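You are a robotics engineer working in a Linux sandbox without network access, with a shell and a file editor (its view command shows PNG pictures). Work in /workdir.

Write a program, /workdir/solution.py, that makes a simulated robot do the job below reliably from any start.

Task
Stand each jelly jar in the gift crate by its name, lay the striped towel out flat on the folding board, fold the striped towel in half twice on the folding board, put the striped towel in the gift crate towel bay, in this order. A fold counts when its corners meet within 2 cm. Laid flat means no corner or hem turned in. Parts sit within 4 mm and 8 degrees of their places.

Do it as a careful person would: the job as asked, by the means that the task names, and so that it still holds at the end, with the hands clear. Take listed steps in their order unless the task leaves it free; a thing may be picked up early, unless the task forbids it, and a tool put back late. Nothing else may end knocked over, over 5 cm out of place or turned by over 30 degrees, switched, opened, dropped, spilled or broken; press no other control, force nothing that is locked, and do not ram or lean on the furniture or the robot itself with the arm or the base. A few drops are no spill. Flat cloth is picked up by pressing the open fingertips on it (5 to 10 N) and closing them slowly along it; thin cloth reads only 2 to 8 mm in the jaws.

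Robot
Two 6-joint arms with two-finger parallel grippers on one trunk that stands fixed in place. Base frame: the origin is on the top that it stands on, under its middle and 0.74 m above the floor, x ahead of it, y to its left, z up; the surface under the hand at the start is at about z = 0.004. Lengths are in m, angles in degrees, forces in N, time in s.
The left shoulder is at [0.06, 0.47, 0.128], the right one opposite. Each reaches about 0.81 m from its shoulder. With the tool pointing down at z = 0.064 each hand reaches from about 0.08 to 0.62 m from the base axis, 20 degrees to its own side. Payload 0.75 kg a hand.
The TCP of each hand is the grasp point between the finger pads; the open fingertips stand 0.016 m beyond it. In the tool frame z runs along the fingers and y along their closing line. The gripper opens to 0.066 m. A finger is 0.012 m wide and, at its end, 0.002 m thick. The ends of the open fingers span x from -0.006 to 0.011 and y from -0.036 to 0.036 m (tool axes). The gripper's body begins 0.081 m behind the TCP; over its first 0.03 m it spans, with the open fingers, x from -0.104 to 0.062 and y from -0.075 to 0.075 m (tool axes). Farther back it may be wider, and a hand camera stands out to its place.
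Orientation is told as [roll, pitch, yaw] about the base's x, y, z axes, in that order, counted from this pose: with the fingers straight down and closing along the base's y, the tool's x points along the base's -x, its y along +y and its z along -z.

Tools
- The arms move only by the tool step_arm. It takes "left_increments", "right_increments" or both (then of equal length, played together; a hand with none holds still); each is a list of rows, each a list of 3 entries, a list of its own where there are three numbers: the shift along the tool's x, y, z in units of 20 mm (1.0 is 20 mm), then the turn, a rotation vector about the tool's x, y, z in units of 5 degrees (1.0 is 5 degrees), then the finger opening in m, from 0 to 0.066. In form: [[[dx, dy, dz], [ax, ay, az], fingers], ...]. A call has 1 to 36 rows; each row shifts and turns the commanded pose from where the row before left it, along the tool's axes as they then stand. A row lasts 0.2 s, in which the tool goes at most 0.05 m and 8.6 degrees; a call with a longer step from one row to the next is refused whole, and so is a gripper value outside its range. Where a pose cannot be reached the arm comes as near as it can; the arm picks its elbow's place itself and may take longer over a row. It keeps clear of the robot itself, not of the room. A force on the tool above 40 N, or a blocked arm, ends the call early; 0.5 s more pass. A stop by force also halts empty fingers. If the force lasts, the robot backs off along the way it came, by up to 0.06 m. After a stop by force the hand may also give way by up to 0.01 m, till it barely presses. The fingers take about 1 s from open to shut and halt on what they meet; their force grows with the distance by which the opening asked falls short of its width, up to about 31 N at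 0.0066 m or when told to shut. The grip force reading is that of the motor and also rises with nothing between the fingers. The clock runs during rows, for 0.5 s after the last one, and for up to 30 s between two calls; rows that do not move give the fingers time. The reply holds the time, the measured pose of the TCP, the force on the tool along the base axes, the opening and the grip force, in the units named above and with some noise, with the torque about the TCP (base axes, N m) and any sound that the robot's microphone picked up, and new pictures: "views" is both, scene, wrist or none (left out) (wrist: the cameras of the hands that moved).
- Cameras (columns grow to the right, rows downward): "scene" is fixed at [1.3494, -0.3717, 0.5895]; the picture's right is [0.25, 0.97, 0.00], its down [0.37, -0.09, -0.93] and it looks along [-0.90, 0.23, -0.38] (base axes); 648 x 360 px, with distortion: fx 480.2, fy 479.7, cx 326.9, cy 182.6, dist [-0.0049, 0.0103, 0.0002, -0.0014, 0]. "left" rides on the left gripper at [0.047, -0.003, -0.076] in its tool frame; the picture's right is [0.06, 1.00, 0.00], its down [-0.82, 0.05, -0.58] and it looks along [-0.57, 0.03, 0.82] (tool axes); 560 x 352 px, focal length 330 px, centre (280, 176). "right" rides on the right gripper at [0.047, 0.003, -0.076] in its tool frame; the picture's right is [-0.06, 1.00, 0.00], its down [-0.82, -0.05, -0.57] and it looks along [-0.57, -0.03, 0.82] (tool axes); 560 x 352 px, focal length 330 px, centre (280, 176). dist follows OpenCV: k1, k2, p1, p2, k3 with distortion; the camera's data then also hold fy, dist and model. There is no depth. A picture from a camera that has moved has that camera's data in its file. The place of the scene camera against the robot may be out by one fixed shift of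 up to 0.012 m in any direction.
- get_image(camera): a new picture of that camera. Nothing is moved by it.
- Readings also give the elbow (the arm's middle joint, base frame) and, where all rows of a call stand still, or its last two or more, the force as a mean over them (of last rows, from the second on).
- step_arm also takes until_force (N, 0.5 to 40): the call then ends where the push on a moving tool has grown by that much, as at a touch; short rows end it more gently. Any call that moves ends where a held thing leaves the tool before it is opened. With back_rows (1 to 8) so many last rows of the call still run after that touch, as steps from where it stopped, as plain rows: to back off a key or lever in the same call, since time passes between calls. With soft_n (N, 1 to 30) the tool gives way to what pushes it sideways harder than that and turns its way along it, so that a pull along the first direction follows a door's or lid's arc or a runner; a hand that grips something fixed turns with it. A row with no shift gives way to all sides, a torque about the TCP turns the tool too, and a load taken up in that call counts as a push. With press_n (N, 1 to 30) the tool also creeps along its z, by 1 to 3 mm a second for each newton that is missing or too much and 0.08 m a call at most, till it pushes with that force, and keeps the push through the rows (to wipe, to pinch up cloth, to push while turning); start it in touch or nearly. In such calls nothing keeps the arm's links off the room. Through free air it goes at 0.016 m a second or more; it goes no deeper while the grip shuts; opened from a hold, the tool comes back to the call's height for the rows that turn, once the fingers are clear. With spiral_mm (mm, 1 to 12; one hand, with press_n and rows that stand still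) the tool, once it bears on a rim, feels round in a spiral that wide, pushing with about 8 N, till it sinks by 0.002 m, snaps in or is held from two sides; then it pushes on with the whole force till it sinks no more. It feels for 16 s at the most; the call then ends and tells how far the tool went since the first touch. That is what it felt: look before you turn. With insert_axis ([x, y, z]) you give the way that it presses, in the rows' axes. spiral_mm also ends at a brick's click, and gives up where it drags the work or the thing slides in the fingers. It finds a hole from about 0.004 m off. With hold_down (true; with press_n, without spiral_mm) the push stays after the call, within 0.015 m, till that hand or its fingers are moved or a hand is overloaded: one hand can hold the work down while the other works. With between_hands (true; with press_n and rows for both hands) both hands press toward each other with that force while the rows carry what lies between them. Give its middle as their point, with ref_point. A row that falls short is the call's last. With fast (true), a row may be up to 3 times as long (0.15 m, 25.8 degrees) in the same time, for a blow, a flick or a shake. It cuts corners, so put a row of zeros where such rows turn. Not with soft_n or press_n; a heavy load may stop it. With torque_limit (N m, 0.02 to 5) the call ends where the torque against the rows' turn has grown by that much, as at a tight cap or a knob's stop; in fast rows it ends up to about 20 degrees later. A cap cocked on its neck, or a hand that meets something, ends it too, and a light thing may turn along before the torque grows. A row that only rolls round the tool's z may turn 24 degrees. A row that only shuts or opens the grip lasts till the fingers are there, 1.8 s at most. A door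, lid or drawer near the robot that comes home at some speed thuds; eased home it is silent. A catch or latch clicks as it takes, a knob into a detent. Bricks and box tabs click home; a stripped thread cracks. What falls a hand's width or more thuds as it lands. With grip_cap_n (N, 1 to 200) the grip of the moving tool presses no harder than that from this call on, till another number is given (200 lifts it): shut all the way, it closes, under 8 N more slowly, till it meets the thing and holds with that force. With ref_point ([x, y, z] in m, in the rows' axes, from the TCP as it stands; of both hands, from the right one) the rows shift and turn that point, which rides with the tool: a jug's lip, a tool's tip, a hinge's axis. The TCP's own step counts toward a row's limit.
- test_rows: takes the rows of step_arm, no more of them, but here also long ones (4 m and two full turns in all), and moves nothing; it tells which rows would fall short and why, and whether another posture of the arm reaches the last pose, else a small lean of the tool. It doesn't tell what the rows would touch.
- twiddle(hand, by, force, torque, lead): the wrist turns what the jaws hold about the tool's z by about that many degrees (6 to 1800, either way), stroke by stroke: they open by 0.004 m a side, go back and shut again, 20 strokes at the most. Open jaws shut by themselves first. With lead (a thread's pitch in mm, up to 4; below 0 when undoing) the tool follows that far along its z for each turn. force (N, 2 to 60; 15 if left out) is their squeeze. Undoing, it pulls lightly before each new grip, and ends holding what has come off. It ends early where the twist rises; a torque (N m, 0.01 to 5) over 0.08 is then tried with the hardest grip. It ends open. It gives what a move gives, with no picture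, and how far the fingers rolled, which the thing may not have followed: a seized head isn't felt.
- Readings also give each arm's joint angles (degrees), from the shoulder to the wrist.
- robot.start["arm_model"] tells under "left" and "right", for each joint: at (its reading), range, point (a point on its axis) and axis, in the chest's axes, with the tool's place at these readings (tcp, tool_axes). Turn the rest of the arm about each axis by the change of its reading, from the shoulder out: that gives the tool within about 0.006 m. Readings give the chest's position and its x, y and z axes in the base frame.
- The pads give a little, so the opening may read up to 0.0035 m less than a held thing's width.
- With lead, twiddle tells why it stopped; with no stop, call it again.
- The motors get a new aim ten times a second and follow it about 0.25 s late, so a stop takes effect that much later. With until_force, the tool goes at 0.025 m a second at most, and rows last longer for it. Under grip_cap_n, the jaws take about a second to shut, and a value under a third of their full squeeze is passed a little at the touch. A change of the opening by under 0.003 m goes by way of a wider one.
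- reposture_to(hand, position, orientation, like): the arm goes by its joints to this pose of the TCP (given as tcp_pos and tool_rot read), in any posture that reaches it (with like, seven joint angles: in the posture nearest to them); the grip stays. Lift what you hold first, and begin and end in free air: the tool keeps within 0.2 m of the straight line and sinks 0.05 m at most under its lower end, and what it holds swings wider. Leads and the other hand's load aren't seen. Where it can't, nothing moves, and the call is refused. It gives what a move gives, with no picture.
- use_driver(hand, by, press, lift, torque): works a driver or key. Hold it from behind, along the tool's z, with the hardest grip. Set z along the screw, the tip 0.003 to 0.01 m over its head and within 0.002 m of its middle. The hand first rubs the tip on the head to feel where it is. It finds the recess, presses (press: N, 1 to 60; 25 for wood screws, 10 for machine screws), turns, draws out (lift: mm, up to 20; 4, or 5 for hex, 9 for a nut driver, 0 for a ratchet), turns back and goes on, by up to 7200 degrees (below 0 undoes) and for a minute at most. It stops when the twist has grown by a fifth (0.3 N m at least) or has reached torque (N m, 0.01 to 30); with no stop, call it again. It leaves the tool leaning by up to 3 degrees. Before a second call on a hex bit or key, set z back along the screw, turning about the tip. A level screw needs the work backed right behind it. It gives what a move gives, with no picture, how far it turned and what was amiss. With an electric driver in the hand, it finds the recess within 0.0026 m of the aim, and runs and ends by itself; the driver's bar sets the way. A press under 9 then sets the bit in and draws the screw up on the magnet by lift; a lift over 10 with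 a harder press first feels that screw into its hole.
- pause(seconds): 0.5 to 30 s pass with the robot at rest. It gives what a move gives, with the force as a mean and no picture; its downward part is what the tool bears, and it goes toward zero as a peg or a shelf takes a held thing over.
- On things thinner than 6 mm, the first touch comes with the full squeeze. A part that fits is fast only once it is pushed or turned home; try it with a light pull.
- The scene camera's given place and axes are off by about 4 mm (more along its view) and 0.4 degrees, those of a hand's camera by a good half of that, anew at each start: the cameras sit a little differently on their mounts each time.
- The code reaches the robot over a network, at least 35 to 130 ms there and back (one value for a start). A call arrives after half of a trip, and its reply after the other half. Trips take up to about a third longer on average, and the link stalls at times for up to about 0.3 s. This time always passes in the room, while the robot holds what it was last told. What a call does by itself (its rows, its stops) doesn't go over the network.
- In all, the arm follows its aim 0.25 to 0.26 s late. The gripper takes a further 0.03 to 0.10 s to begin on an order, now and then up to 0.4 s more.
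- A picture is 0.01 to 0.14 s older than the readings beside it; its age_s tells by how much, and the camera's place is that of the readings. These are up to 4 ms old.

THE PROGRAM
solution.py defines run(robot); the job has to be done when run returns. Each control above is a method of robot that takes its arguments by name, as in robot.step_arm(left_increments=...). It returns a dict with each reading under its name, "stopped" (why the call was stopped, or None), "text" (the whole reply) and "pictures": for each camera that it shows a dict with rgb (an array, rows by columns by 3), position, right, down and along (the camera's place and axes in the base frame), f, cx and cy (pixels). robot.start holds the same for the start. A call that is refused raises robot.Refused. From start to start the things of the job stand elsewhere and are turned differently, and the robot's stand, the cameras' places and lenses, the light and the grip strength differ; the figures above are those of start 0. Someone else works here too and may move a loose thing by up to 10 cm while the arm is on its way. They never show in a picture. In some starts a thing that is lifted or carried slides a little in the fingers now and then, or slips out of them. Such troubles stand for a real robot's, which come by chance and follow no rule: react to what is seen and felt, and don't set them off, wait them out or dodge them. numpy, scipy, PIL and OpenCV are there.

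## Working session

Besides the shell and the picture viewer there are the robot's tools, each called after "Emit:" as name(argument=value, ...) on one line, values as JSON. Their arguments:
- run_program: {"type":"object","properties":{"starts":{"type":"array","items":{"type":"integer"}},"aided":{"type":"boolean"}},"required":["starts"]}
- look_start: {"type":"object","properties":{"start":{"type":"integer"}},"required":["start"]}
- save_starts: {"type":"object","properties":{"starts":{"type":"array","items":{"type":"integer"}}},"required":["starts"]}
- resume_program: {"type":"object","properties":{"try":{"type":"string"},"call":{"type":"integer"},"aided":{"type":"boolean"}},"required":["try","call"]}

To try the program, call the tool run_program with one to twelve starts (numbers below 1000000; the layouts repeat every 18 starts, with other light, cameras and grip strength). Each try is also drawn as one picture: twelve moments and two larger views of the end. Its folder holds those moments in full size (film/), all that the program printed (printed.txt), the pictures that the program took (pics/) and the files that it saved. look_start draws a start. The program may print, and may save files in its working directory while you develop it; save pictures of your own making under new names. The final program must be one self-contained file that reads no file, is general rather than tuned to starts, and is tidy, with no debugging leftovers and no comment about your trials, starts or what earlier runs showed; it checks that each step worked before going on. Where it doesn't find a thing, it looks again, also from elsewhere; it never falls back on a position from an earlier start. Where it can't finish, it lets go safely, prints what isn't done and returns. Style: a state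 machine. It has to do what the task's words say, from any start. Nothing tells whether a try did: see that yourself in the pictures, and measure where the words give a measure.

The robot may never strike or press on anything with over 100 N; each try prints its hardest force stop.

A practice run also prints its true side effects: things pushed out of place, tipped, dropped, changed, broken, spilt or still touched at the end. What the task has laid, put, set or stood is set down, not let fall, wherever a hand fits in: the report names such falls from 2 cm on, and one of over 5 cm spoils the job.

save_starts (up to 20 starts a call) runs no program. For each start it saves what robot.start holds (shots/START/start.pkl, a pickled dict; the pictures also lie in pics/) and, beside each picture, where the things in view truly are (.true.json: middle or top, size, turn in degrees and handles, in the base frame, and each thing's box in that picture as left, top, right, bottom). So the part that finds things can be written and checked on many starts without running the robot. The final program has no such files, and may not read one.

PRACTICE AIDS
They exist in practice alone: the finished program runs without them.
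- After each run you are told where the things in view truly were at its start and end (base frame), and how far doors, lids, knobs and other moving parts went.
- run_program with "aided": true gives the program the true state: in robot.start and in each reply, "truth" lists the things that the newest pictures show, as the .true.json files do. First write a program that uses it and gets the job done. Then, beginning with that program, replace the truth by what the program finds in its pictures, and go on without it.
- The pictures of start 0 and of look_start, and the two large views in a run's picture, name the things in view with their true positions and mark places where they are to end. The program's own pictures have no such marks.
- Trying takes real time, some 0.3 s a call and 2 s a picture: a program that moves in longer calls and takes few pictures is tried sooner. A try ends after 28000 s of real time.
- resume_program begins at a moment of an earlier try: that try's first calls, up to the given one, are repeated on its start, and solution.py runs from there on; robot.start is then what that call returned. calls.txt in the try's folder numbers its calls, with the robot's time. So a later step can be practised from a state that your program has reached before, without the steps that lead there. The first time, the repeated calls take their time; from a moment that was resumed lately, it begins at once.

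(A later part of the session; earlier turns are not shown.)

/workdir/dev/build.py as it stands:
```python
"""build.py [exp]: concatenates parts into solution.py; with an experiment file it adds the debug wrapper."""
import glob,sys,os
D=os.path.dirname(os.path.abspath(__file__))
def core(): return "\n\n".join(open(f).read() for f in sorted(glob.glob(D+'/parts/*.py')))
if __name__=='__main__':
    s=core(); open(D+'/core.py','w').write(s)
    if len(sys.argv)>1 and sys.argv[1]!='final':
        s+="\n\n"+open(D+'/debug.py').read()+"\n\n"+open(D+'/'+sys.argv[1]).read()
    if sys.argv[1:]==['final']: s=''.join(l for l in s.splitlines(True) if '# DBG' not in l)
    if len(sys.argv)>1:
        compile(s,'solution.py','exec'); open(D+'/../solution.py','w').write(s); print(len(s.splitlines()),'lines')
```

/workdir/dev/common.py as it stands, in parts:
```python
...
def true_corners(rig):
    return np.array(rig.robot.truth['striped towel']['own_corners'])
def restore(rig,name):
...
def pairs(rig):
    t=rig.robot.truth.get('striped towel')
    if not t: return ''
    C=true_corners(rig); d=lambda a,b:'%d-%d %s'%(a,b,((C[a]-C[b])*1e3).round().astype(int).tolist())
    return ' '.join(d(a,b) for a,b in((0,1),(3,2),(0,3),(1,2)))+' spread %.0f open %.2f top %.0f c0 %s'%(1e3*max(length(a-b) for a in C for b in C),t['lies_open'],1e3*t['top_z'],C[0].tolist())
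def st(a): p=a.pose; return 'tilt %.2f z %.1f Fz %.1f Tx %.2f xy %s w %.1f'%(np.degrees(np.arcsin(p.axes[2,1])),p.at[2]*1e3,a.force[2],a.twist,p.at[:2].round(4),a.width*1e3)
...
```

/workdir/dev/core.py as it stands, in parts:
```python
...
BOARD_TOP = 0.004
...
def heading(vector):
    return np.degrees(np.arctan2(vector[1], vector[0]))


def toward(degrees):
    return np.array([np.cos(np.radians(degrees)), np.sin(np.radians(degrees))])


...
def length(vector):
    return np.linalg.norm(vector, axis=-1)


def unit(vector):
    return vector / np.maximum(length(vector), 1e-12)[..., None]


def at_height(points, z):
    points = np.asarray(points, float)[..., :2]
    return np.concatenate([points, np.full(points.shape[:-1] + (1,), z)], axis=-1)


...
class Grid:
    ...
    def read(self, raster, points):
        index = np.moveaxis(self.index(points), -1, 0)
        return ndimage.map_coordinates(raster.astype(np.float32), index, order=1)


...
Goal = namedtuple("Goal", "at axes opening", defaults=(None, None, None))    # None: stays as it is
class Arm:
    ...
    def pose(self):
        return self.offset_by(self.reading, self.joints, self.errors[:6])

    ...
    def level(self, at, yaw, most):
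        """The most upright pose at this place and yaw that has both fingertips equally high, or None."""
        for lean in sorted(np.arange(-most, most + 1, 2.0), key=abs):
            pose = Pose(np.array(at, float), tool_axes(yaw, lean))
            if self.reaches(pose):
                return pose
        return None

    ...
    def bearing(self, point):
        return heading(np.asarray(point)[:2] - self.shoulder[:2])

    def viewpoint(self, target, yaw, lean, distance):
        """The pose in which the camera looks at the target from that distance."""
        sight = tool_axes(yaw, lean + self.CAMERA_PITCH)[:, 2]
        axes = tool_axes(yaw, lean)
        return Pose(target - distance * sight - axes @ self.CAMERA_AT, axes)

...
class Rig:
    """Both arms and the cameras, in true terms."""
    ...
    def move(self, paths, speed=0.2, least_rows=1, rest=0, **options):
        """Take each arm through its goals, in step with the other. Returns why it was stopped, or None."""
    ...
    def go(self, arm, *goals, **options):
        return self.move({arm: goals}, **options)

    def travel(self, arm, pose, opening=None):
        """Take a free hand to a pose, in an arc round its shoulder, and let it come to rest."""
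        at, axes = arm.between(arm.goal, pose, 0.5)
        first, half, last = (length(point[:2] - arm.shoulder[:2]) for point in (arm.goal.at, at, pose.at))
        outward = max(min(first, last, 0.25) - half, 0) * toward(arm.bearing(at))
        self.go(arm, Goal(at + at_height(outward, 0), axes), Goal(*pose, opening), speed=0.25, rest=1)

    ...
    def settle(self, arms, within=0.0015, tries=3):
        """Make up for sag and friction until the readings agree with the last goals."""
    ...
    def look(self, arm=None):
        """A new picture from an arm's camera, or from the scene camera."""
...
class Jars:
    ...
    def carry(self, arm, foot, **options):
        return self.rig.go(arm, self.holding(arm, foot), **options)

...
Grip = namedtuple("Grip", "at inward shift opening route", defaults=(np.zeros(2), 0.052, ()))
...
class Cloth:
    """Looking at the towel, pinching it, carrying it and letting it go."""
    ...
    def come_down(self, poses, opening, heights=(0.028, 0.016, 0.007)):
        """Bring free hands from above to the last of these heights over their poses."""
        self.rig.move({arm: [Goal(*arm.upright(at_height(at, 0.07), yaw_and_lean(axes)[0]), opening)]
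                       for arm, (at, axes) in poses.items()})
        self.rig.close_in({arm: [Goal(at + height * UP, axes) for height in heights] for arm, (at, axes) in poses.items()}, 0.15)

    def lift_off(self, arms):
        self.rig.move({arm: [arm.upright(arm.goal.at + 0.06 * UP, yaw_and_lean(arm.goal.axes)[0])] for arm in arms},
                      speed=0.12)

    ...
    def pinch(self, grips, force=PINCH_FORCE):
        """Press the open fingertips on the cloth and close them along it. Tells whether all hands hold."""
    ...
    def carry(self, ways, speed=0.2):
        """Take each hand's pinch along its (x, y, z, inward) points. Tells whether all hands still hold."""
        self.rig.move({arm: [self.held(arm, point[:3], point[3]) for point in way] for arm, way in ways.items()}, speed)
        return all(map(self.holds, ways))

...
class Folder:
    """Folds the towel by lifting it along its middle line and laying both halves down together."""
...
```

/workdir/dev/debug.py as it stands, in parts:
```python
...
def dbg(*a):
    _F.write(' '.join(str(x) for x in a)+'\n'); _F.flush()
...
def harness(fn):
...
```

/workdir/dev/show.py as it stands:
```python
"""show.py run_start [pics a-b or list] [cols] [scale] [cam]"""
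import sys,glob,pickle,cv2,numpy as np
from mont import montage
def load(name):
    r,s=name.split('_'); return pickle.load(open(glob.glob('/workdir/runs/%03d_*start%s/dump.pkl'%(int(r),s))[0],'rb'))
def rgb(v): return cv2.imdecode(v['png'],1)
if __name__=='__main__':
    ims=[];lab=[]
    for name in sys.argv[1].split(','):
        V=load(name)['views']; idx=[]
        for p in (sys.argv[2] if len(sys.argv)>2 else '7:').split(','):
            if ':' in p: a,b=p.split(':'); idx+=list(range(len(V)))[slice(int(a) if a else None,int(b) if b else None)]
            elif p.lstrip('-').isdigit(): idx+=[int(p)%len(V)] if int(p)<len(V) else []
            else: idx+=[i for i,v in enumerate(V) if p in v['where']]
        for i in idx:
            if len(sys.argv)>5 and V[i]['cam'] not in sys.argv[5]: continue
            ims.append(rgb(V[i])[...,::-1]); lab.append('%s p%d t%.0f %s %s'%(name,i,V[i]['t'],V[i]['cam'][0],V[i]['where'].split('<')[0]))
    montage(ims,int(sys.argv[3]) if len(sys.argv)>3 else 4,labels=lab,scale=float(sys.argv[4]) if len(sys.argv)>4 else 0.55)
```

View /workdir/tmp/m.png

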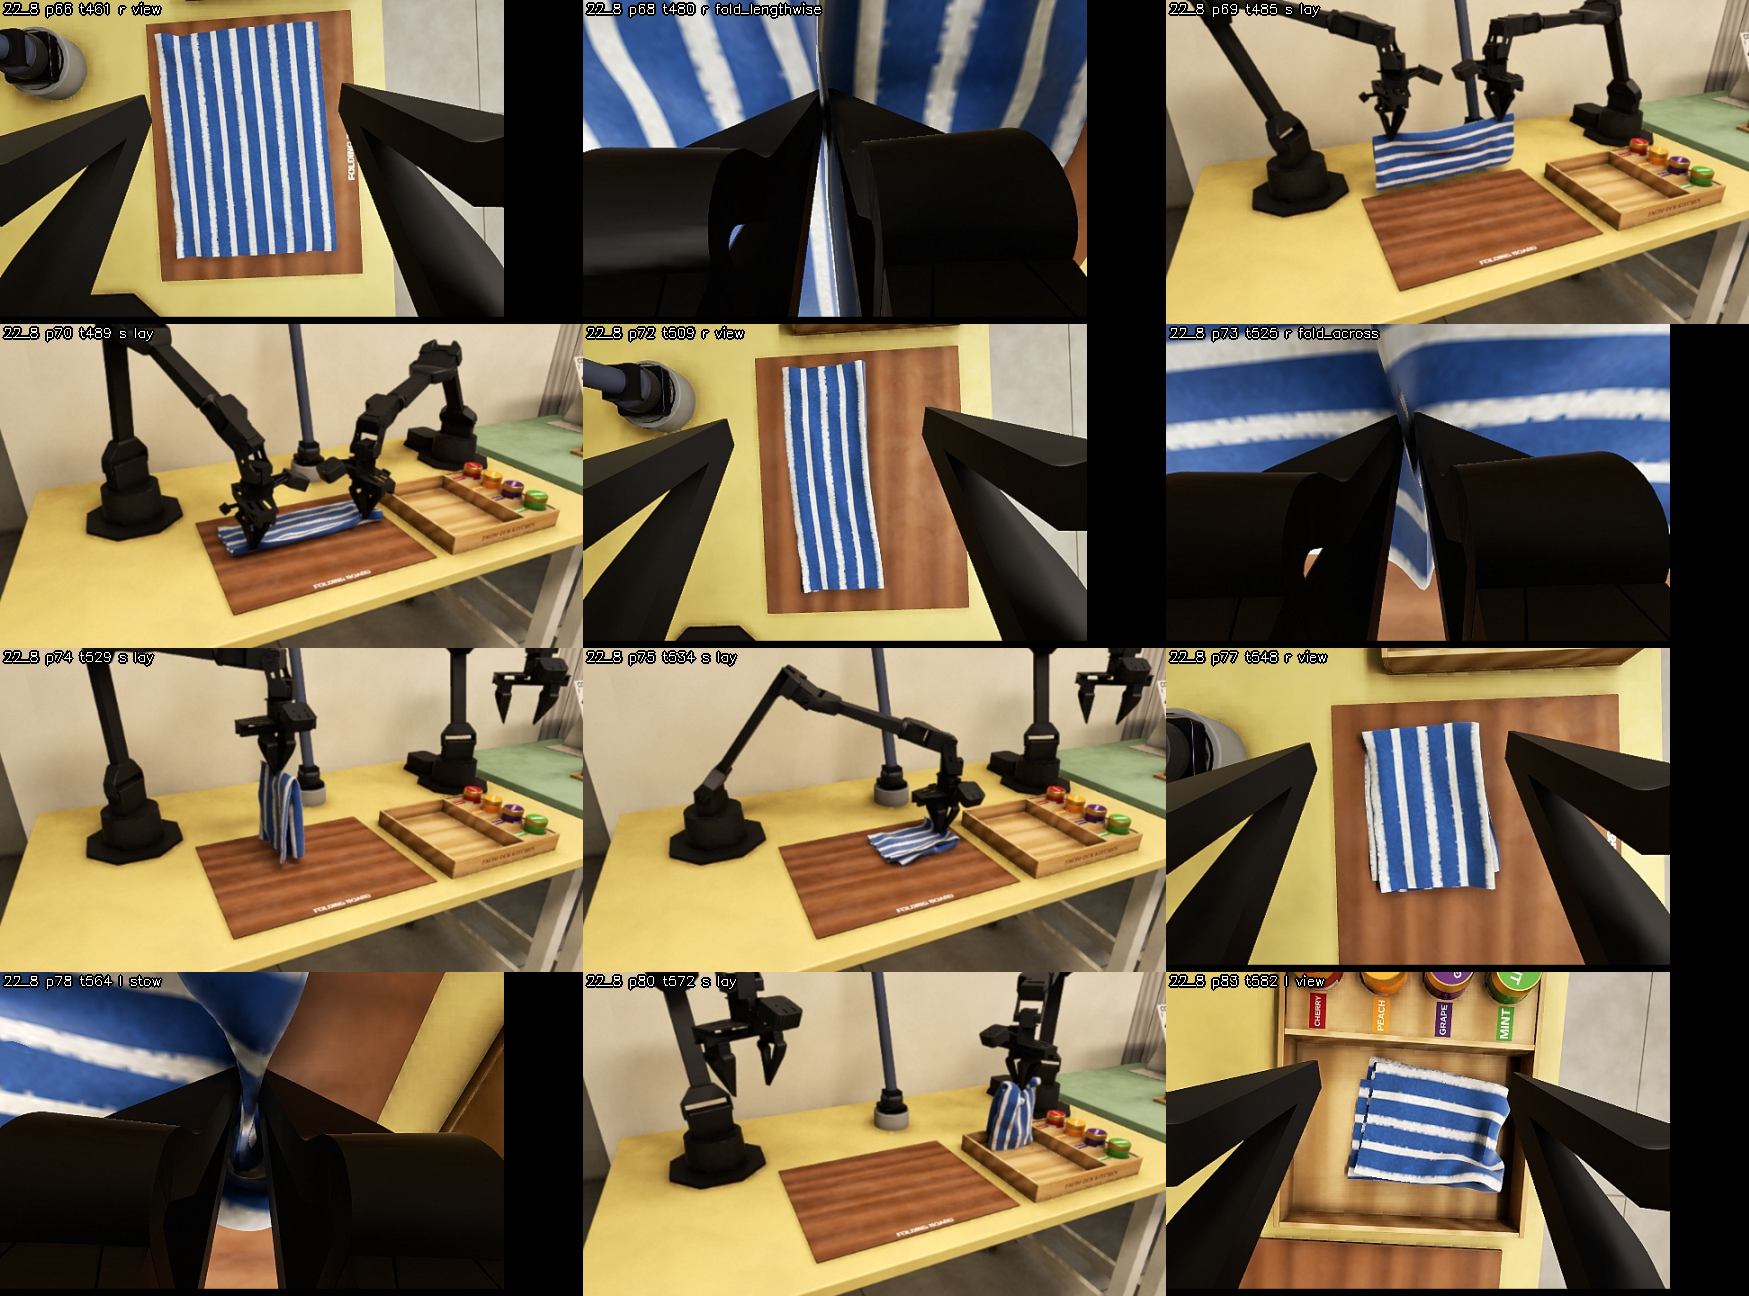

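```bash
cd /workdir/dev; for s in 11 9 8 3 15 7; do echo == $s; grep -B1 -E '^STATE (fold|stow)' ../runs/022_*start$s/dbg.txt | grep -E '^#|STATE' | cut -c1-150; grep -m1 '^board' ../runs/022_*start$s/dbg.txt | cut -c1-100; done; ls ../runs/022_*start11; grep -n 'get_image' ../runs/022_*start11/calls.txt | sed -n '40,70p' | cut -c1-80; cat e9.py; cat mont.py
```

```text
== 11
STATE fold_lengthwise 261.2
STATE fold_across 309.5
board Frame(centre=array([ 0.3053, -0.1488]), yaw=np.float64(-0.3888566206409224)) [131, 130, 87, 10
== 9
STATE fold_lengthwise 478.3
STATE fold_across 531.5
board Frame(centre=array([ 0.3127, -0.1455]), yaw=np.float64(-0.6157165774939272)) [143, 130, 76, 10
== 8
STATE fold_lengthwise 461.0
STATE fold_across 509.2
STATE stow 547.6
board Frame(centre=array([ 0.303 , -0.1464]), yaw=np.float64(-0.32377121083772914)) [144, 91, 82, 10
== 3
STATE fold_lengthwise 274.3
STATE fold_across 325.1
board Frame(centre=array([ 0.311 , -0.1463]), yaw=np.float64(-0.14185586222136032)) [146, 103, 74, 9
== 15
STATE fold_lengthwise 419.4
STATE fold_across 471.4
board Frame(centre=array([ 0.3157, -0.1473]), yaw=np.float64(-0.12766300512408268)) [160, 131, 80, 1
== 7
STATE fold_lengthwise 468.2
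STATE fold_across 518.8
board Frame(centre=array([ 0.3063, -0.1486]), yaw=np.float64(0.04336412518020055)) [139, 120, 82, 94
calls.txt
dbg.txt
dump.pkl
film
film.png
pics
printed.txt
solution.py
142:142 169.3 s get_image
154:154 189.3 s get_image
157:157 191.7 s get_image
160:160 195.4 s get_image
164:164 205.2 s get_image
166:166 210.7 s get_image
176:176 223.4 s get_image
179:179 227.1 s get_image
184:184 239.1 s get_image
186:186 240.9 s get_image
196:196 261.3 s get_image
208:208 281.9 s get_image
209:209 282.0 s get_image
214:214 286.1 s get_image
217:217 290.2 s get_image
223:223 296.0 s get_image
229:229 309.6 s get_image
240:240 330.8 s get_image
244:244 334.9 s get_image
247:247 339.5 s get_image
253:253 345.2 s get_image
258:258 353.8 s get_image
260:260 355.5 s get_image
262:262 360.5 s get_image
274:274 380.6 s get_image
279:279 393.9 s get_image
281:281 395.3 s get_image
292:292 410.9 s get_image
295:295 413.7 s get_image
298:298 417.5 s get_image
305:305 429.4 s get_image
exec(open('/workdir/dev/common.py').read())
def trial(cloth,grips,force,opening,axis):
    rig=cloth.rig; arms=list(grips); rig.look(); C0=true_corners(rig); top=lambda:rig.robot.truth['striped towel']['top_z']
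    cloth.touch_down({a:cloth.pinch_pose(a,g) for a,g in grips.items()},opening); cloth.press(arms,force); dbg('PRESSED',*map(st,arms))
    rig.move({a:[Goal(a.goal.at,None,SHUT)] for a in arms},least_rows=8,rest=2,press_n=force)
    for a in arms: rig.look(a)
    rig.look(); C=true_corners(rig)
    dbg('RES',force,opening,*map(st,arms),'drawn',((C-C0)[:,:2]@axis*1e3).round(),'top',top())
    rig.move({a:[Goal(opening=opening)] for a in arms},least_rows=8,rest=1,press_n=force)
    cloth.lift_off(arms); rig.look(); C=true_corners(rig)
    dbg('UNDONE',((C-C0)[:,:2]@axis*1e3).round(),'top',top())
def note(rig,name,o):
    b=Rectangle(o); dbg('RESULT',name,pairs(rig),'| size',b.size,'gaps',b.gaps.round(3),'yaw %.1f'%b.frame.yaw,b.frame.centre); return b
@harness
def run(robot):
    rig=Rig(robot); board=restore(rig,'12_16'); L,R=rig.arms; cloth=Cloth(rig,board); F=Folder(cloth); S=Spreader(cloth)
    rig.park(L); box=note(rig,'first',cloth.overview(board.centre)); S.slide(box); rig.park(L)
    box=note(rig,'flat',cloth.overview(board.centre))
    for force,opening in((7,0.06),(16,0.06),(16,0.052)):
        trial(cloth,{a:Grip(box.frame.place([0,a.side*0.135]),-a.side*box.along) for a in rig.arms},force,opening,box.across)
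    rig.park(L); box=note(rig,'flat',cloth.overview(board.centre))
    cloth.PINCH_FORCE=14
    F.fold_lengthwise(box); rig.park(L)
    box=note(rig,'fold1',cloth.overview(board.place([-0.03,0.01])))
    for force,opening,off in ((7,0.06,0),(14,0.06,0),(22,0.06,0),(4,0.06,0),(14,0.045,0),(14,0.06,0.025)):
        trial(cloth,{R:Grip(box.frame.place([off,0]),box.across)},force,opening,box.along)
import cv2,glob,sys,numpy as np,os
def montage(ims,cols=2,out='/workdir/tmp/m.png',labels=None,scale=1.0):
    h=max(i.shape[0] for i in ims); w=max(i.shape[1] for i in ims)
    L=[]
    for k,i in enumerate(ims):
        c=np.zeros((h,w,3),np.uint8); c[:i.shape[0],:i.shape[1]]=i if i.ndim==3 else i[...,None]
        if scale!=1: c=cv2.resize(c,None,fx=scale,fy=scale,interpolation=cv2.INTER_AREA if scale<1 else cv2.INTER_CUBIC)
        if labels: cv2.putText(c,labels[k],(3,13),0,0.45,(0,0,0),3); cv2.putText(c,labels[k],(3,13),0,0.45,(255,255,255),1)
        L.append(c)
    while len(L)%cols: L.append(L[0]*0)
    cv2.imwrite(out,np.vstack([np.hstack(L[i:i+cols]) for i in range(0,len(L),cols)]))
if __name__=='__main__':
    run=glob.glob('/workdir/runs/%s*'%sys.argv[1])[0]
    pat=sys.argv[2] if len(sys.argv)>2 else ''
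    a=int(sys.argv[3]) if len(sys.argv)>3 else 1; b=int(sys.argv[4]) if len(sys.argv)>4 else 99999
    cols=int(sys.argv[5]) if len(sys.argv)>5 else 3; sc=float(sys.argv[6]) if len(sys.argv)>6 else 0.7
    fs=[f for f in sorted(glob.glob(run+'/pics/*.png')) if pat in os.path.basename(f) and a<=int(os.path.basename(f).split('_')[0])<=b]
    montage([cv2.imread(f) for f in fs],cols,labels=[os.path.basename(f)[:-4] for f in fs],scale=sc); print(len(fs))
```

```bash
cd /workdir/dev; cat > lab.py <<'E'
exec(open('/workdir/dev/common.py').read())
def pop():
    q=open('/workdir/dev/queue.txt').read().split('\n'); open('/workdir/dev/queue.txt','w').write('\n'.join(q[1:])); return q[0]
def mm(a): return (np.asarray(a)*1e3).round().astype(int).tolist()
class Lab:
    def __init__(s,robot,name):
        s.rig=Rig(robot); s.board=restore(s.rig,name); s.L,s.R=s.rig.arms; s.cloth=Cloth(s.rig,s.board); s.F=Folder(s.cloth); s.C=None; s.eye=None
    def see(s,tag,cam=0):
        s.rig.look(s.eye if cam==0 else cam); C=true_corners(s.rig); t=s.rig.robot.truth['striped towel']
        line='%s t%.0f %s | top %.0f open %.2f spread %.0f w %s'%(tag,s.rig.robot.t,' '.join(str(mm(c)).replace(' ','') for c in C),1e3*t['top_z'],t['lies_open'],1e3*max(length(a-b) for a in C for b in C),[round(a.width*1e3,1) for a in s.rig.arms if a.width<0.02])
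        dbg('SEE',line); print(line); s.C=C; return C
def lab(name):
    def run(robot):
        cmd=pop(); print(cmd); dbg(cmd); s=Lab(robot,name if isinstance(name,str) else name()); t=_time.time()
        eval(cmd,globals(),dict(s=s)); print('real %.0f'%(_time.time()-t), _time.strftime('%H:%M:%S'))
    return harness(run)
E
cat > x1.py <<'E'
exec(open('/workdir/dev/lab.py').read())
def slide(s,arm,at,by,force,yaw=None):
    rig,cloth=s.rig,s.cloth
    p=arm.level(at_height(at,BOARD_TOP),arm.bearing(at) if yaw is None else yaw,30)
    cloth.come_down({arm:p},0.004,(0.028,0.016,0.009))
    rig.move({arm:[Goal()]},least_rows=4,press_n=force); s.see(' pressed Fz %.1f z %.1f'%(arm.force[2],arm.pose.at[2]*1e3)); a=arm.pose.at
    rig.move({arm:[Goal(arm.goal.at+at_height(by,0))]},speed=0.03,press_n=force); d=arm.pose.at-a
    cloth.lift_off([arm]); s.see('slid %s f%s went %s'%(mm(by),force,mm(d)))
def drags(s):
    C=s.see('start')
    for force,corner,by in((1,3,(0,-0.012)),(4,3,(0.015,0)),(1,0,(0.015,0)),(8,0,(0,0.012))):
        C=s.C; inward=np.array([-1,1 if corner==3 else -1])
        slide(s,s.R if corner==3 else s.L,C[corner][:2]+0.022*inward,np.array(by),force)
def strip(s):
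    C=s.C; a,b=(C[0]+C[1])[:2]/2,(C[2]+C[3])[:2]/2
    if a[1]<b[1]: a,b=b,a
    u=unit(a-b); n=toward(heading(u)-90); n=n*np.sign(n@(np.array(s.rig.robot.truth['striped towel']['centre'][:2])-(a+b)/2))
    return a,b,u,n
def hem_pinch(s,arm,mid,u,n,out,opening,force,still=None):
    "u points out of the cloth; the outer finger starts `out` beyond the hem"
    at=mid+(out-opening/2)*u
    shift=np.zeros(2) if still is None else -still*u*opening/2
    ok=s.cloth.pinch({arm:Grip(at,n,shift,opening)},force); s.see('pinched',arm); return ok
def waterfall(s,out,opening,force,still,undo):
    rig,cloth,L,R=s.rig,s.cloth,s.L,s.R
    s.see('start'); a,b,u,n=strip(s); mid=a+0.055*n
    hem_pinch(s,L,mid,u,n,out,opening,force,still); inward=heading(n)
    x=mid[0]; y=0.03; D=0.352-0.05
    rig.travel(R,R.viewpoint(np.array([x,y-0.07,0.04]),60,15,0.3)); s.eye=R
    cloth.carry({L:[(x,y-0.06,0.12,inward),(x,y-0.1,0.25,inward),(x,y+0.02,D+0.04,inward)]},0.12); rig.settle([L],0.003,1); s.see('hang',None)
    cloth.carry({L:[(x,y+0.01,D+0.012,inward),(x,y-0.04,D-0.012,inward),(x,y-0.19,D-0.14,inward)]},0.1); rig.settle([L],0.003,1); C=s.see('half')
    low=(C[2]+C[3])[:2]/2 if C[2][2]<C[0][2] else (C[0]+C[1])[:2]/2
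    end=low+0.055*n-0.052*u
    P=lambda back,z:(*(end-back*u),z,inward)
    cloth.carry({L:[P(0.1,0.125),P(0.04,0.09),P(0.01,0.05),P(0,0.025),P(0,0.016)]},0.08); rig.settle([L],0.002,2); s.see('down')
    release(s,L,u,undo)
def release(s,arm,u,undo):
    rig,cloth=s.rig,s.cloth
    if undo:
        rig.go(arm,Goal(),least_rows=4,press_n=undo); s.see('pressed')
        rig.go(arm,Goal(arm.goal.at+at_height(0.027*u,0),None,0.056),least_rows=8,rest=1,press_n=undo)
    else: rig.go(arm,Goal(arm.goal.at+at_height(0.027*u,0),None,0.056),least_rows=6,rest=1)
    s.see('opened'); cloth.lift_off([arm]); s.see('end')
def classic(s,out,opening,force,still,undo):
    rig,cloth,L,R=s.rig,s.cloth,s.L,s.R
    s.see('start'); a,b,u,n=strip(s); mid=b+0.055*n
    hem_pinch(s,R,mid,-u,n,out,opening,force,still); inward=heading(n)
    end=a+0.055*n-0.052*u
    rig.travel(L,L.viewpoint(np.array([*end,0.02]),-60,10,0.26)); s.eye=L
    P=lambda back,z:(*(end-back*u),z,inward)
    cloth.carry({R:[P(0.23,0.07),P(0.18,0.11),P(0.12,0.125),P(0.04,0.09),P(0.01,0.05),P(0,0.025),P(0,0.016)]},0.08); rig.settle([R],0.002,2); s.see('down')
    rig.go(R,Goal(R.goal.at+at_height(0.01*u,0),None,0.064),least_rows=6,rest=3); s.see('opened'); cloth.lift_off([R]); s.see('end')
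run=lab('22_11')
E
python build.py x1.py; cat > queue.txt <<'E'
drags(s)
waterfall(s,0.004,0.056,10,1,4)
classic(s,0.004,0.056,10,1,0)
E
python - <<'E'
from show import *
V=load('22_11')['views']; print(V[-1]['truth'].get('striped towel'))
E
```

```text
1825 lines
{'name': 'striped towel', 'centre': [0.386, -0.141, 0.01], 'corners': [[0.278, -0.023, 0.005], [0.274, -0.309, 0.007], [0.482, -0.305, 0.012], [0.485, 0.011, 0.02]], 'top_z': 0.036, 'own_corners': [[0.48, -0.297, 0.001], [0.274, -0.309, 0.007], [0.329, -0.026, 0.005], [0.471, -0.002, 0.026]], 'lies_open': 0.79}
```

Emit:
resume_program(try="022_start11", call=229, aided=true)

```text
start 11: the program ran to its end; ended at 345 s after 37 calls; force stops 0; side effects: none; picture: runs/023_start11/film.png
truly, at the start (base frame, m): cherry jelly jar middle [0.015, 0.235, 0.032], turned 152.0 degrees; peach jelly jar middle [0.153, 0.11, 0.032], turned -51.0 degrees; grape jelly jar middle [0.081, 0.314, 0.032], turned 58.0 degrees; mint jelly jar middle [0.139, 0.228, 0.032], turned 98.0 degrees; striped towel middle [0.398, -0.468, 0.018], its own corners [[0.317, -0.56, 0.001], [0.326, -0.5, 0.001], [0.388, -0.358, 0.004], [0.419, -0.487, 0.025]], 28% lying open; folding board top [0.31, -0.145, 0.004], turned 90.0 degrees; gift crate towel bay top [0.345, 0.192, 0.006], turned 90.0 degrees; gift crate middle [0.345, 0.24, 0.021], turned 90.0 degrees
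truly, at the end (base frame, m): peach jelly jar middle [0.315, 0.355, 0.038], turned -14.0 degrees; grape jelly jar middle [0.377, 0.355, 0.038], turned 111.0 degrees; mint jelly jar middle [0.439, 0.353, 0.038], turned 130.0 degrees; striped towel middle [0.263, -0.131, 0.006], its own corners [[0.305, 0.055, 0.008], [0.31, 0.046, 0.007], [0.333, -0.308, 0.012], [0.334, -0.298, 0.006]], 52% lying open; folding board top [0.31, -0.145, 0.004], turned 90.0 degrees; gift crate towel bay top [0.345, 0.192, 0.006], turned 90.0 degrees; gift crate middle [0.345, 0.24, 0.021], turned 90.0 degrees
drags(s)
start t310 [306,45,9] [312,36,7] [324,-314,17] [324,-305,12] | top 17 open 0.52 spread 360 w []
 pressed Fz 3.2 z 10.2 t318 [306,45,9] [312,36,7] [325,-315,13] [325,-305,6] | top 16 open 0.52 spread 361 w [4.1]
slid [0, -12] f1 went [1, -11, -4] t321 [306,45,9] [312,36,7] [324,-317,13] [325,-307,6] | top 17 open 0.52 spread 362 w [4.1]
 pressed Fz 5.5 z 6.4 t325 [306,45,9] [312,36,7] [323,-317,12] [325,-307,5] | top 17 open 0.52 spread 362 w [4.1]
slid [15, 0] f4 went [9, 2, -1] t328 [305,45,9] [311,36,7] [332,-315,12] [333,-306,5] | top 17 open 0.52 spread 361 w [4.1]
 pressed Fz 3.4 z 9.4 t335 [305,46,8] [311,36,7] [332,-315,12] [333,-306,5] | top 17 open 0.52 spread 362 w [4.4, 4.1]
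slid [15, 0] f1 went [7, 0, -3] t338 [311,45,8] [316,35,6] [332,-316,13] [333,-306,6] | top 18 open 0.51 spread 362 w [4.1, 4.1]
 pressed Fz 11.0 z 6.1 t342 [312,42,5] [317,32,6] [332,-316,12] [333,-306,6] | top 18 open 0.51 spread 359 w [4.1, 4.1]
slid [0, 12] f8 went [-3, 5, 0] t345 [305,55,8] [310,46,7] [333,-308,12] [334,-298,6] | top 16 open 0.52 spread 364 w [4.1, 4.1]
real 94 13:28:27
```

Emit:
resume_program(try="022_start11", call=229, aided=true)

```text
start 11: the program ran to its end; ended at 347 s after 27 calls; force stops 0; side effects: none; picture: runs/024_start11/film.png
truly, at the start (base frame, m): cherry jelly jar middle [0.015, 0.235, 0.032], turned 152.0 degrees; peach jelly jar middle [0.153, 0.11, 0.032], turned -51.0 degrees; grape jelly jar middle [0.081, 0.314, 0.032], turned 58.0 degrees; mint jelly jar middle [0.139, 0.228, 0.032], turned 98.0 degrees; striped towel middle [0.398, -0.468, 0.018], its own corners [[0.317, -0.56, 0.001], [0.326, -0.5, 0.001], [0.388, -0.358, 0.004], [0.419, -0.487, 0.025]], 28% lying open; folding board top [0.31, -0.145, 0.004], turned 90.0 degrees; gift crate towel bay top [0.345, 0.192, 0.006], turned 90.0 degrees; gift crate middle [0.345, 0.24, 0.021], turned 90.0 degrees
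truly, at the end (base frame, m): cherry jelly jar middle [0.254, 0.353, 0.038], turned -146.0 degrees; peach jelly jar middle [0.315, 0.355, 0.038], turned -14.0 degrees; grape jelly jar middle [0.377, 0.355, 0.038], turned 111.0 degrees; mint jelly jar middle [0.439, 0.353, 0.038], turned 130.0 degrees; striped towel middle [0.269, -0.046, 0.012], its own corners [[0.295, 0.041, 0.008], [0.309, 0.038, 0.024], [0.328, 0.046, 0.005], [0.31, 0.048, 0.006]], 27% lying open; folding board top [0.31, -0.145, 0.004], turned 90.0 degrees; gift crate middle [0.345, 0.24, 0.021], turned 90.0 degrees
waterfall(s,0.004,0.056,10,1,4)
start t310 [306,45,9] [312,36,7] [324,-314,17] [324,-305,12] | top 17 open 0.52 spread 360 w []
pinched t322 [296,25,13] [300,24,29] [324,-314,15] [325,-305,6] | top 39 open 0.47 spread 340 w [6.5]
hang t332 [293,85,340] [294,89,354] [338,67,29] [299,55,22] | top 363 open 0.07 spread 334 w [6.1]
half t336 [314,-112,189] [315,-103,201] [326,41,5] [309,42,6] | top 218 open 0.27 spread 243 w [6.1]
down t342 [294,27,14] [304,27,22] [328,40,5] [310,41,6] | top 48 open 0.27 spread 37 w [4.4]
pressed t343 [298,23,12] [307,22,20] [330,36,5] [313,37,6] | top 48 open 0.27 spread 35 w [4.4]
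opened t346 [295,31,15] [313,3,44] [329,41,5] [312,43,6] | top 48 open 0.27 spread 57 w []
end t347 [295,41,8] [309,38,24] [328,46,5] [310,48,6] | top 48 open 0.27 spread 34 w []
real 126 13:31:51
```

Emit:
resume_program(try="022_start11", call=229, aided=true)

```text
start 11: the program ran to its end; ended at 335 s after 19 calls; force stops 0; side effects: none; picture: runs/025_start11/film.png
truly, at the start (base frame, m): cherry jelly jar middle [0.015, 0.235, 0.032], turned 152.0 degrees; peach jelly jar middle [0.153, 0.11, 0.032], turned -51.0 degrees; grape jelly jar middle [0.081, 0.314, 0.032], turned 58.0 degrees; mint jelly jar middle [0.139, 0.228, 0.032], turned 98.0 degrees; striped towel middle [0.398, -0.468, 0.018], its own corners [[0.317, -0.56, 0.001], [0.326, -0.5, 0.001], [0.388, -0.358, 0.004], [0.419, -0.487, 0.025]], 28% lying open; folding board top [0.31, -0.145, 0.004], turned 90.0 degrees; gift crate towel bay top [0.345, 0.192, 0.006], turned 90.0 degrees; gift crate middle [0.345, 0.24, 0.021], turned 90.0 degrees
truly, at the end (base frame, m): cherry jelly jar middle [0.254, 0.353, 0.038], turned -146.0 degrees; peach jelly jar middle [0.315, 0.355, 0.038], turned -14.0 degrees; grape jelly jar middle [0.377, 0.355, 0.038], turned 111.0 degrees; mint jelly jar middle [0.439, 0.353, 0.038], turned 130.0 degrees; striped towel middle [0.261, -0.077, 0.011], its own corners [[0.305, 0.037, 0.009], [0.31, 0.028, 0.007], [0.301, -0.029, 0.024], [0.331, -0.145, 0.005]], 31% lying open; folding board top [0.31, -0.145, 0.004], turned 90.0 degrees; gift crate middle [0.345, 0.24, 0.021], turned 90.0 degrees
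classic(s,0.004,0.056,10,1,0)
start t310 [306,45,9] [312,36,7] [324,-314,17] [324,-305,12] | top 17 open 0.52 spread 360 w []
pinched t322 [305,37,9] [310,28,7] [309,-295,19] [309,-293,18] | top 38 open 0.47 spread 332 w [9.2]
down t332 [305,37,9] [310,28,7] [295,-63,58] [330,-145,13] | top 78 open 0.30 spread 184 w [9.2]
opened t334 [305,37,9] [310,28,7] [301,-29,24] [331,-145,5] | top 41 open 0.31 spread 184 w []
end t335 [305,37,9] [310,28,7] [301,-29,24] [331,-145,5] | top 41 open 0.31 spread 184 w []
real 80 13:34:00
```

```bash
cd /workdir/dev; ls ../runs | tail -4; cat queue.txt; python show.py 24_11,25_11 '1:' 4 0.75
```

```text
022_start9
023_start11
024_start11
025_start11
```

View /workdir/tmp/m.png

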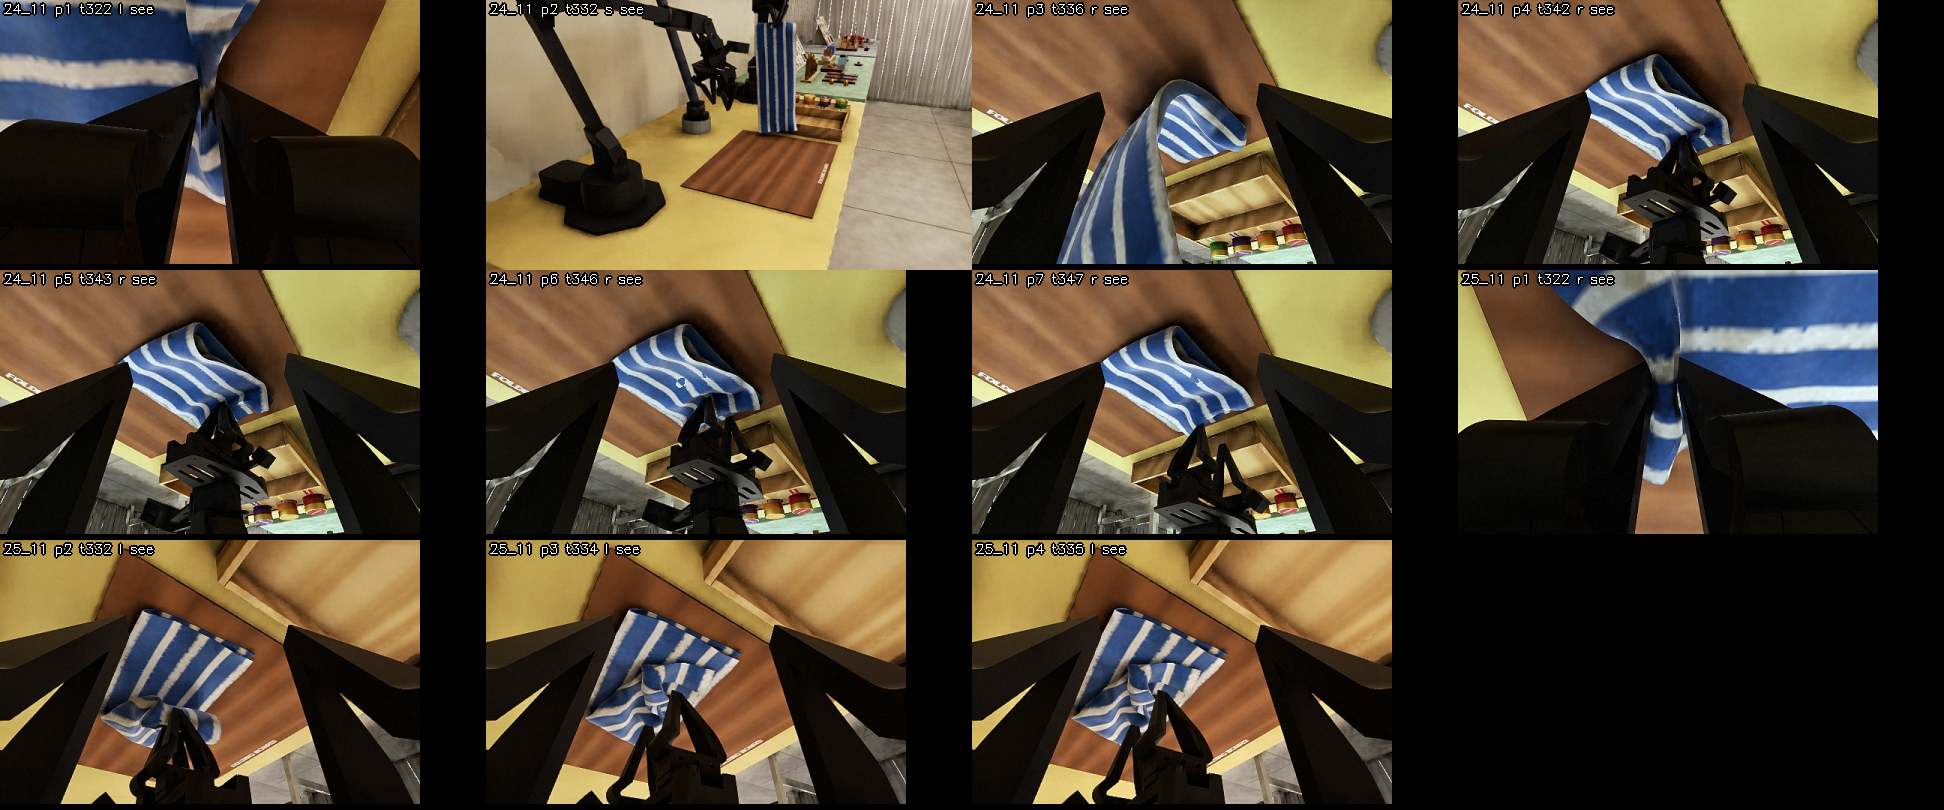

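```bash
cd /workdir/dev; cut -c1-220 ../runs/025_start11/dbg.txt | tail -16; python show.py 24_11 '3,4,7' 3 1.1; cp ../tmp/m.png ../tmp/m1.png
```

```text
#9 t322 pinch<hem_pinch<classic  R2 [0.27, -0.2596, 0.0359] [-0.5, -2.4, 6.1] F[-0.2, -1.8, -6.3] w0.0092 
#10 t322 PIC1 right see<hem_pinch<classic [[0.305, 0.037, 0.009], [0.31, 0.028, 0.007], [0.309, -0.295, 0.019], [0.309, -0.293, 0.018]] 0.47 0.038
SEE pinched t322 [305,37,9] [310,28,7] [309,-295,19] [309,-293,18] | top 38 open 0.47 spread 332 w [9.2]
#11 t325 travel<classic<<module>  L11 [0.2052, 0.1007, 0.1383] [5.9, -9.4, -65.3] F[-1.8, 9.9, -2.4] w0.066 
#12 t330 carry<classic<<module>  R25 [0.2518, -0.0249, 0.0744] [1.0, -2.9, 5.6] F[-3.4, -12.0, -1.0] w0.0092  right hand out of reach, approached as far as the arm can: row 21 (row 21: the arm would meet the other arm; s
#13 t331 settle<classic<<module>  R2 [0.2518, -0.0245, 0.0744] [1.0, -2.9, 5.6] F[-3.5, -10.0, -0.3] w0.0092  right hand out of reach, approached as far as the arm can: row 1 (row 1: the arm would meet the other arm; sho
#14 t332 settle<classic<<module>  R2 [0.2518, -0.0244, 0.0745] [1.1, -2.9, 5.6] F[-2.4, -9.5, -0.4] w0.0092  right hand out of reach, approached as far as the arm can: row 1 (row 1: the arm would meet the other arm; shor
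#15 t332 PIC2 left see<classic<<module> [[0.305, 0.037, 0.009], [0.31, 0.028, 0.007], [0.295, -0.063, 0.058], [0.33, -0.145, 0.013]] 0.3 0.078
SEE down t332 [305,37,9] [310,28,7] [295,-63,58] [330,-145,13] | top 78 open 0.30 spread 184 w [9.2]
#16 t334 classic<<module><run  R9 [0.2514, -0.023, 0.0746] [1.1, -2.9, 5.6] F[-3.9, -10.0, -0.8] w0.0639 
#17 t334 PIC3 left see<classic<<module> [[0.305, 0.037, 0.009], [0.31, 0.028, 0.007], [0.301, -0.029, 0.024], [0.331, -0.145, 0.005]] 0.31 0.041
SEE opened t334 [305,37,9] [310,28,7] [301,-29,24] [331,-145,5] | top 41 open 0.31 spread 184 w []
#18 t335 lift_off<classic<<module>  R3 [0.2513, -0.0229, 0.0746] [1.2, -2.9, 5.6] F[-3.5, -10.3, 0.7] w0.0639  right hand out of reach, approached as far as the arm can: row 1 (row 1: the arm would meet the other arm; sh
#19 t335 PIC4 left see<classic<<module> [[0.305, 0.037, 0.009], [0.31, 0.028, 0.007], [0.301, -0.029, 0.024], [0.331, -0.145, 0.005]] 0.31 0.041
SEE end t335 [305,37,9] [310,28,7] [301,-29,24] [331,-145,5] | top 41 open 0.31 spread 184 w []
real time 80
```

```bash
cd /workdir/dev; grep -l -i scoop *.py parts_old*/* ; which gcc cc clang tcc; cat > f2.py <<'E'
from show import *
import re
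np.set_printoptions(precision=0,suppress=True,linewidth=200)
for s in (0,2,6,8,12,3,5,7,9,11,15):
    V=load('22_%d'%s)['views']
    i=[k for k,v in enumerate(V) if v['where'].startswith('fold_lengthwise')][0]
    C=lambda k:np.array(V[k]['truth']['striped towel']['own_corners'])*1e3
    F=C(i-1); order=[int(np.argmin(F[:,:2]@d)) for d in ([1,1],[-1,1],[-1,-1],[1,-1])] # near-right, far-right, far-left, near-left
    out='st%2d hand %+d '%(s,1 if (order[1]-order[0])%4==1 else -1)
    for name,k in (('flat',i-1),('pinch',i+1),('up',i+2),('down',i+3),('end',i+5)):
        c=C(k)[order]; al=(c[3]+c[2]-c[0]-c[1]); al[2]=0; al/=np.linalg.norm(al); ac=np.array([al[1],-al[0],0]); M=np.array([ac,al,[0,0,1]])
        f=lambda a:'%4d%4d%4d'%tuple(np.round(M@a))
        out+=' |%s R%s L%s'%(name[0],f(c[1]-c[0]),f(c[2]-c[3]))
    P=V[i+1]['poses']; c=C(i-1)[order]
    print(out,' w %.1f %.1f'%(P['right'][2]*1e3,P['left'][2]*1e3))
E
python f2.py
```

```text
st 0 hand +1  |f R 254  -5  -3 L 251   1   0 |p R 198   7  -4 L 193   9   0 |u R   6  21 -27 L -14  19  23 |d R -19  18  -3 L  21  22   4 |e R -19  18  -4 L  23  21   6  w 2.0 2.0
st 2 hand -1  |f R 253  -8  -4 L 255  -7  10 |p R 199 -19  -5 L 218 -11  10 |u R  17  -5   2 L  23 -13   2 |d R  29  -7   0 L  29 -23   0 |e R  30  -9   0 L  28 -22   0  w 2.0 2.0
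st 6 hand -1  |f R 246 -20 -10 L 255 -13   1 |p R 186 -21 -10 L 218 -12   2 |u R  21 -20 -14 L  17  -5   0 |d R   3 -18  -7 L   6  -5  -5 |e R   0 -14  -8 L   6  -4  -5  w 2.2 2.2
st 8 hand -1  |f R 249 -11  -6 L 254  -6  -5 |p R 213  -7  -3 L 220  -9  -6 |u R  17  -7  -2 L  19  -4  -1 |d R   3  -2 -13 L  16  -3  -4 |e R   2  -2 -12 L  16  -3  -4  w 2.2 1.8
st12 hand -1  |f R 252  -1   0 L 256 -10  -1 |p R 216   0   0 L 217  -7  -2 |u R   0  -1   2 L  -2 -15   1 |d R  10  -5   7 L  23 -17  -3 |e R   9  -2   2 L  21 -17  -4  w 2.2 1.8
st 3 hand -1  |f R 255   1  -1 L 250  -3  13 |p R 220   1  -1 L 219   0  12 |u R  17  -5   3 L  16  -3  -3 |d R  18 -18   2 L   3  -3  12 |e R  18 -17   2 L   4  -3  11  w 2.0 2.0
st 5 hand -1  |f R 252   8   3 L 249   2  -6 |p R 196   3   2 L 185   2  -7 |u R   9  -2  26 L  41   1  17 |d R -19  -3   4 L -13   4   6 |e R -19  -2   4 L -17   3   9  w 2.3 3.0
st 7 hand -1  |f R 245 -10  -1 L 255  -4   2 |p R 189  -7  -2 L 216  -6   2 |u R   5  -9  10 L  12  -9  -4 |d R -13 -12 -11 L   8  -8  -1 |e R -14 -11 -11 L   7  -9  -1  w 2.6 2.1
st 9 hand -1  |f R 255  -7   2 L 254  -3   1 |p R 215  -7   4 L 219  -3   0 |u R   8  -9   3 L   0  -5   2 |d R  -1  -5   8 L   3  -7   0 |e R   0  -4   7 L   1  -7   0  w 2.2 2.0
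st11 hand -1  |f R 251 -12   4 L 256  -6   0 |p R 201  -7   8 L 212 -10   0 |u R  10 -13   4 L   8 -11  -1 |d R   1 -10   5 L   7 -11  -3 |e R   0  -9   5 L   6  -9  -2  w 2.0 1.7
st15 hand -1  |f R 250   6   0 L 254  -1   4 |p R 197  -1   0 L 220   3   4 |u R   1  -9  19 L  16  -3   1 |d R -17  -4  -3 L   4  -8   7 |e R -23  -5   2 L   5  -9   7  w 9.4 2.2which: no gcc in (/usr/local/sbin:/usr/local/bin:/usr/sbin:/usr/bin:/sbin:/bin)
which: no cc in (/usr/local/sbin:/usr/local/bin:/usr/sbin:/usr/bin:/sbin:/bin)
which: no clang in (/usr/local/sbin:/usr/local/bin:/usr/sbin:/usr/bin:/sbin:/bin)
which: no tcc in (/usr/local/sbin:/usr/local/bin:/usr/sbin:/usr/bin:/sbin:/bin)
```

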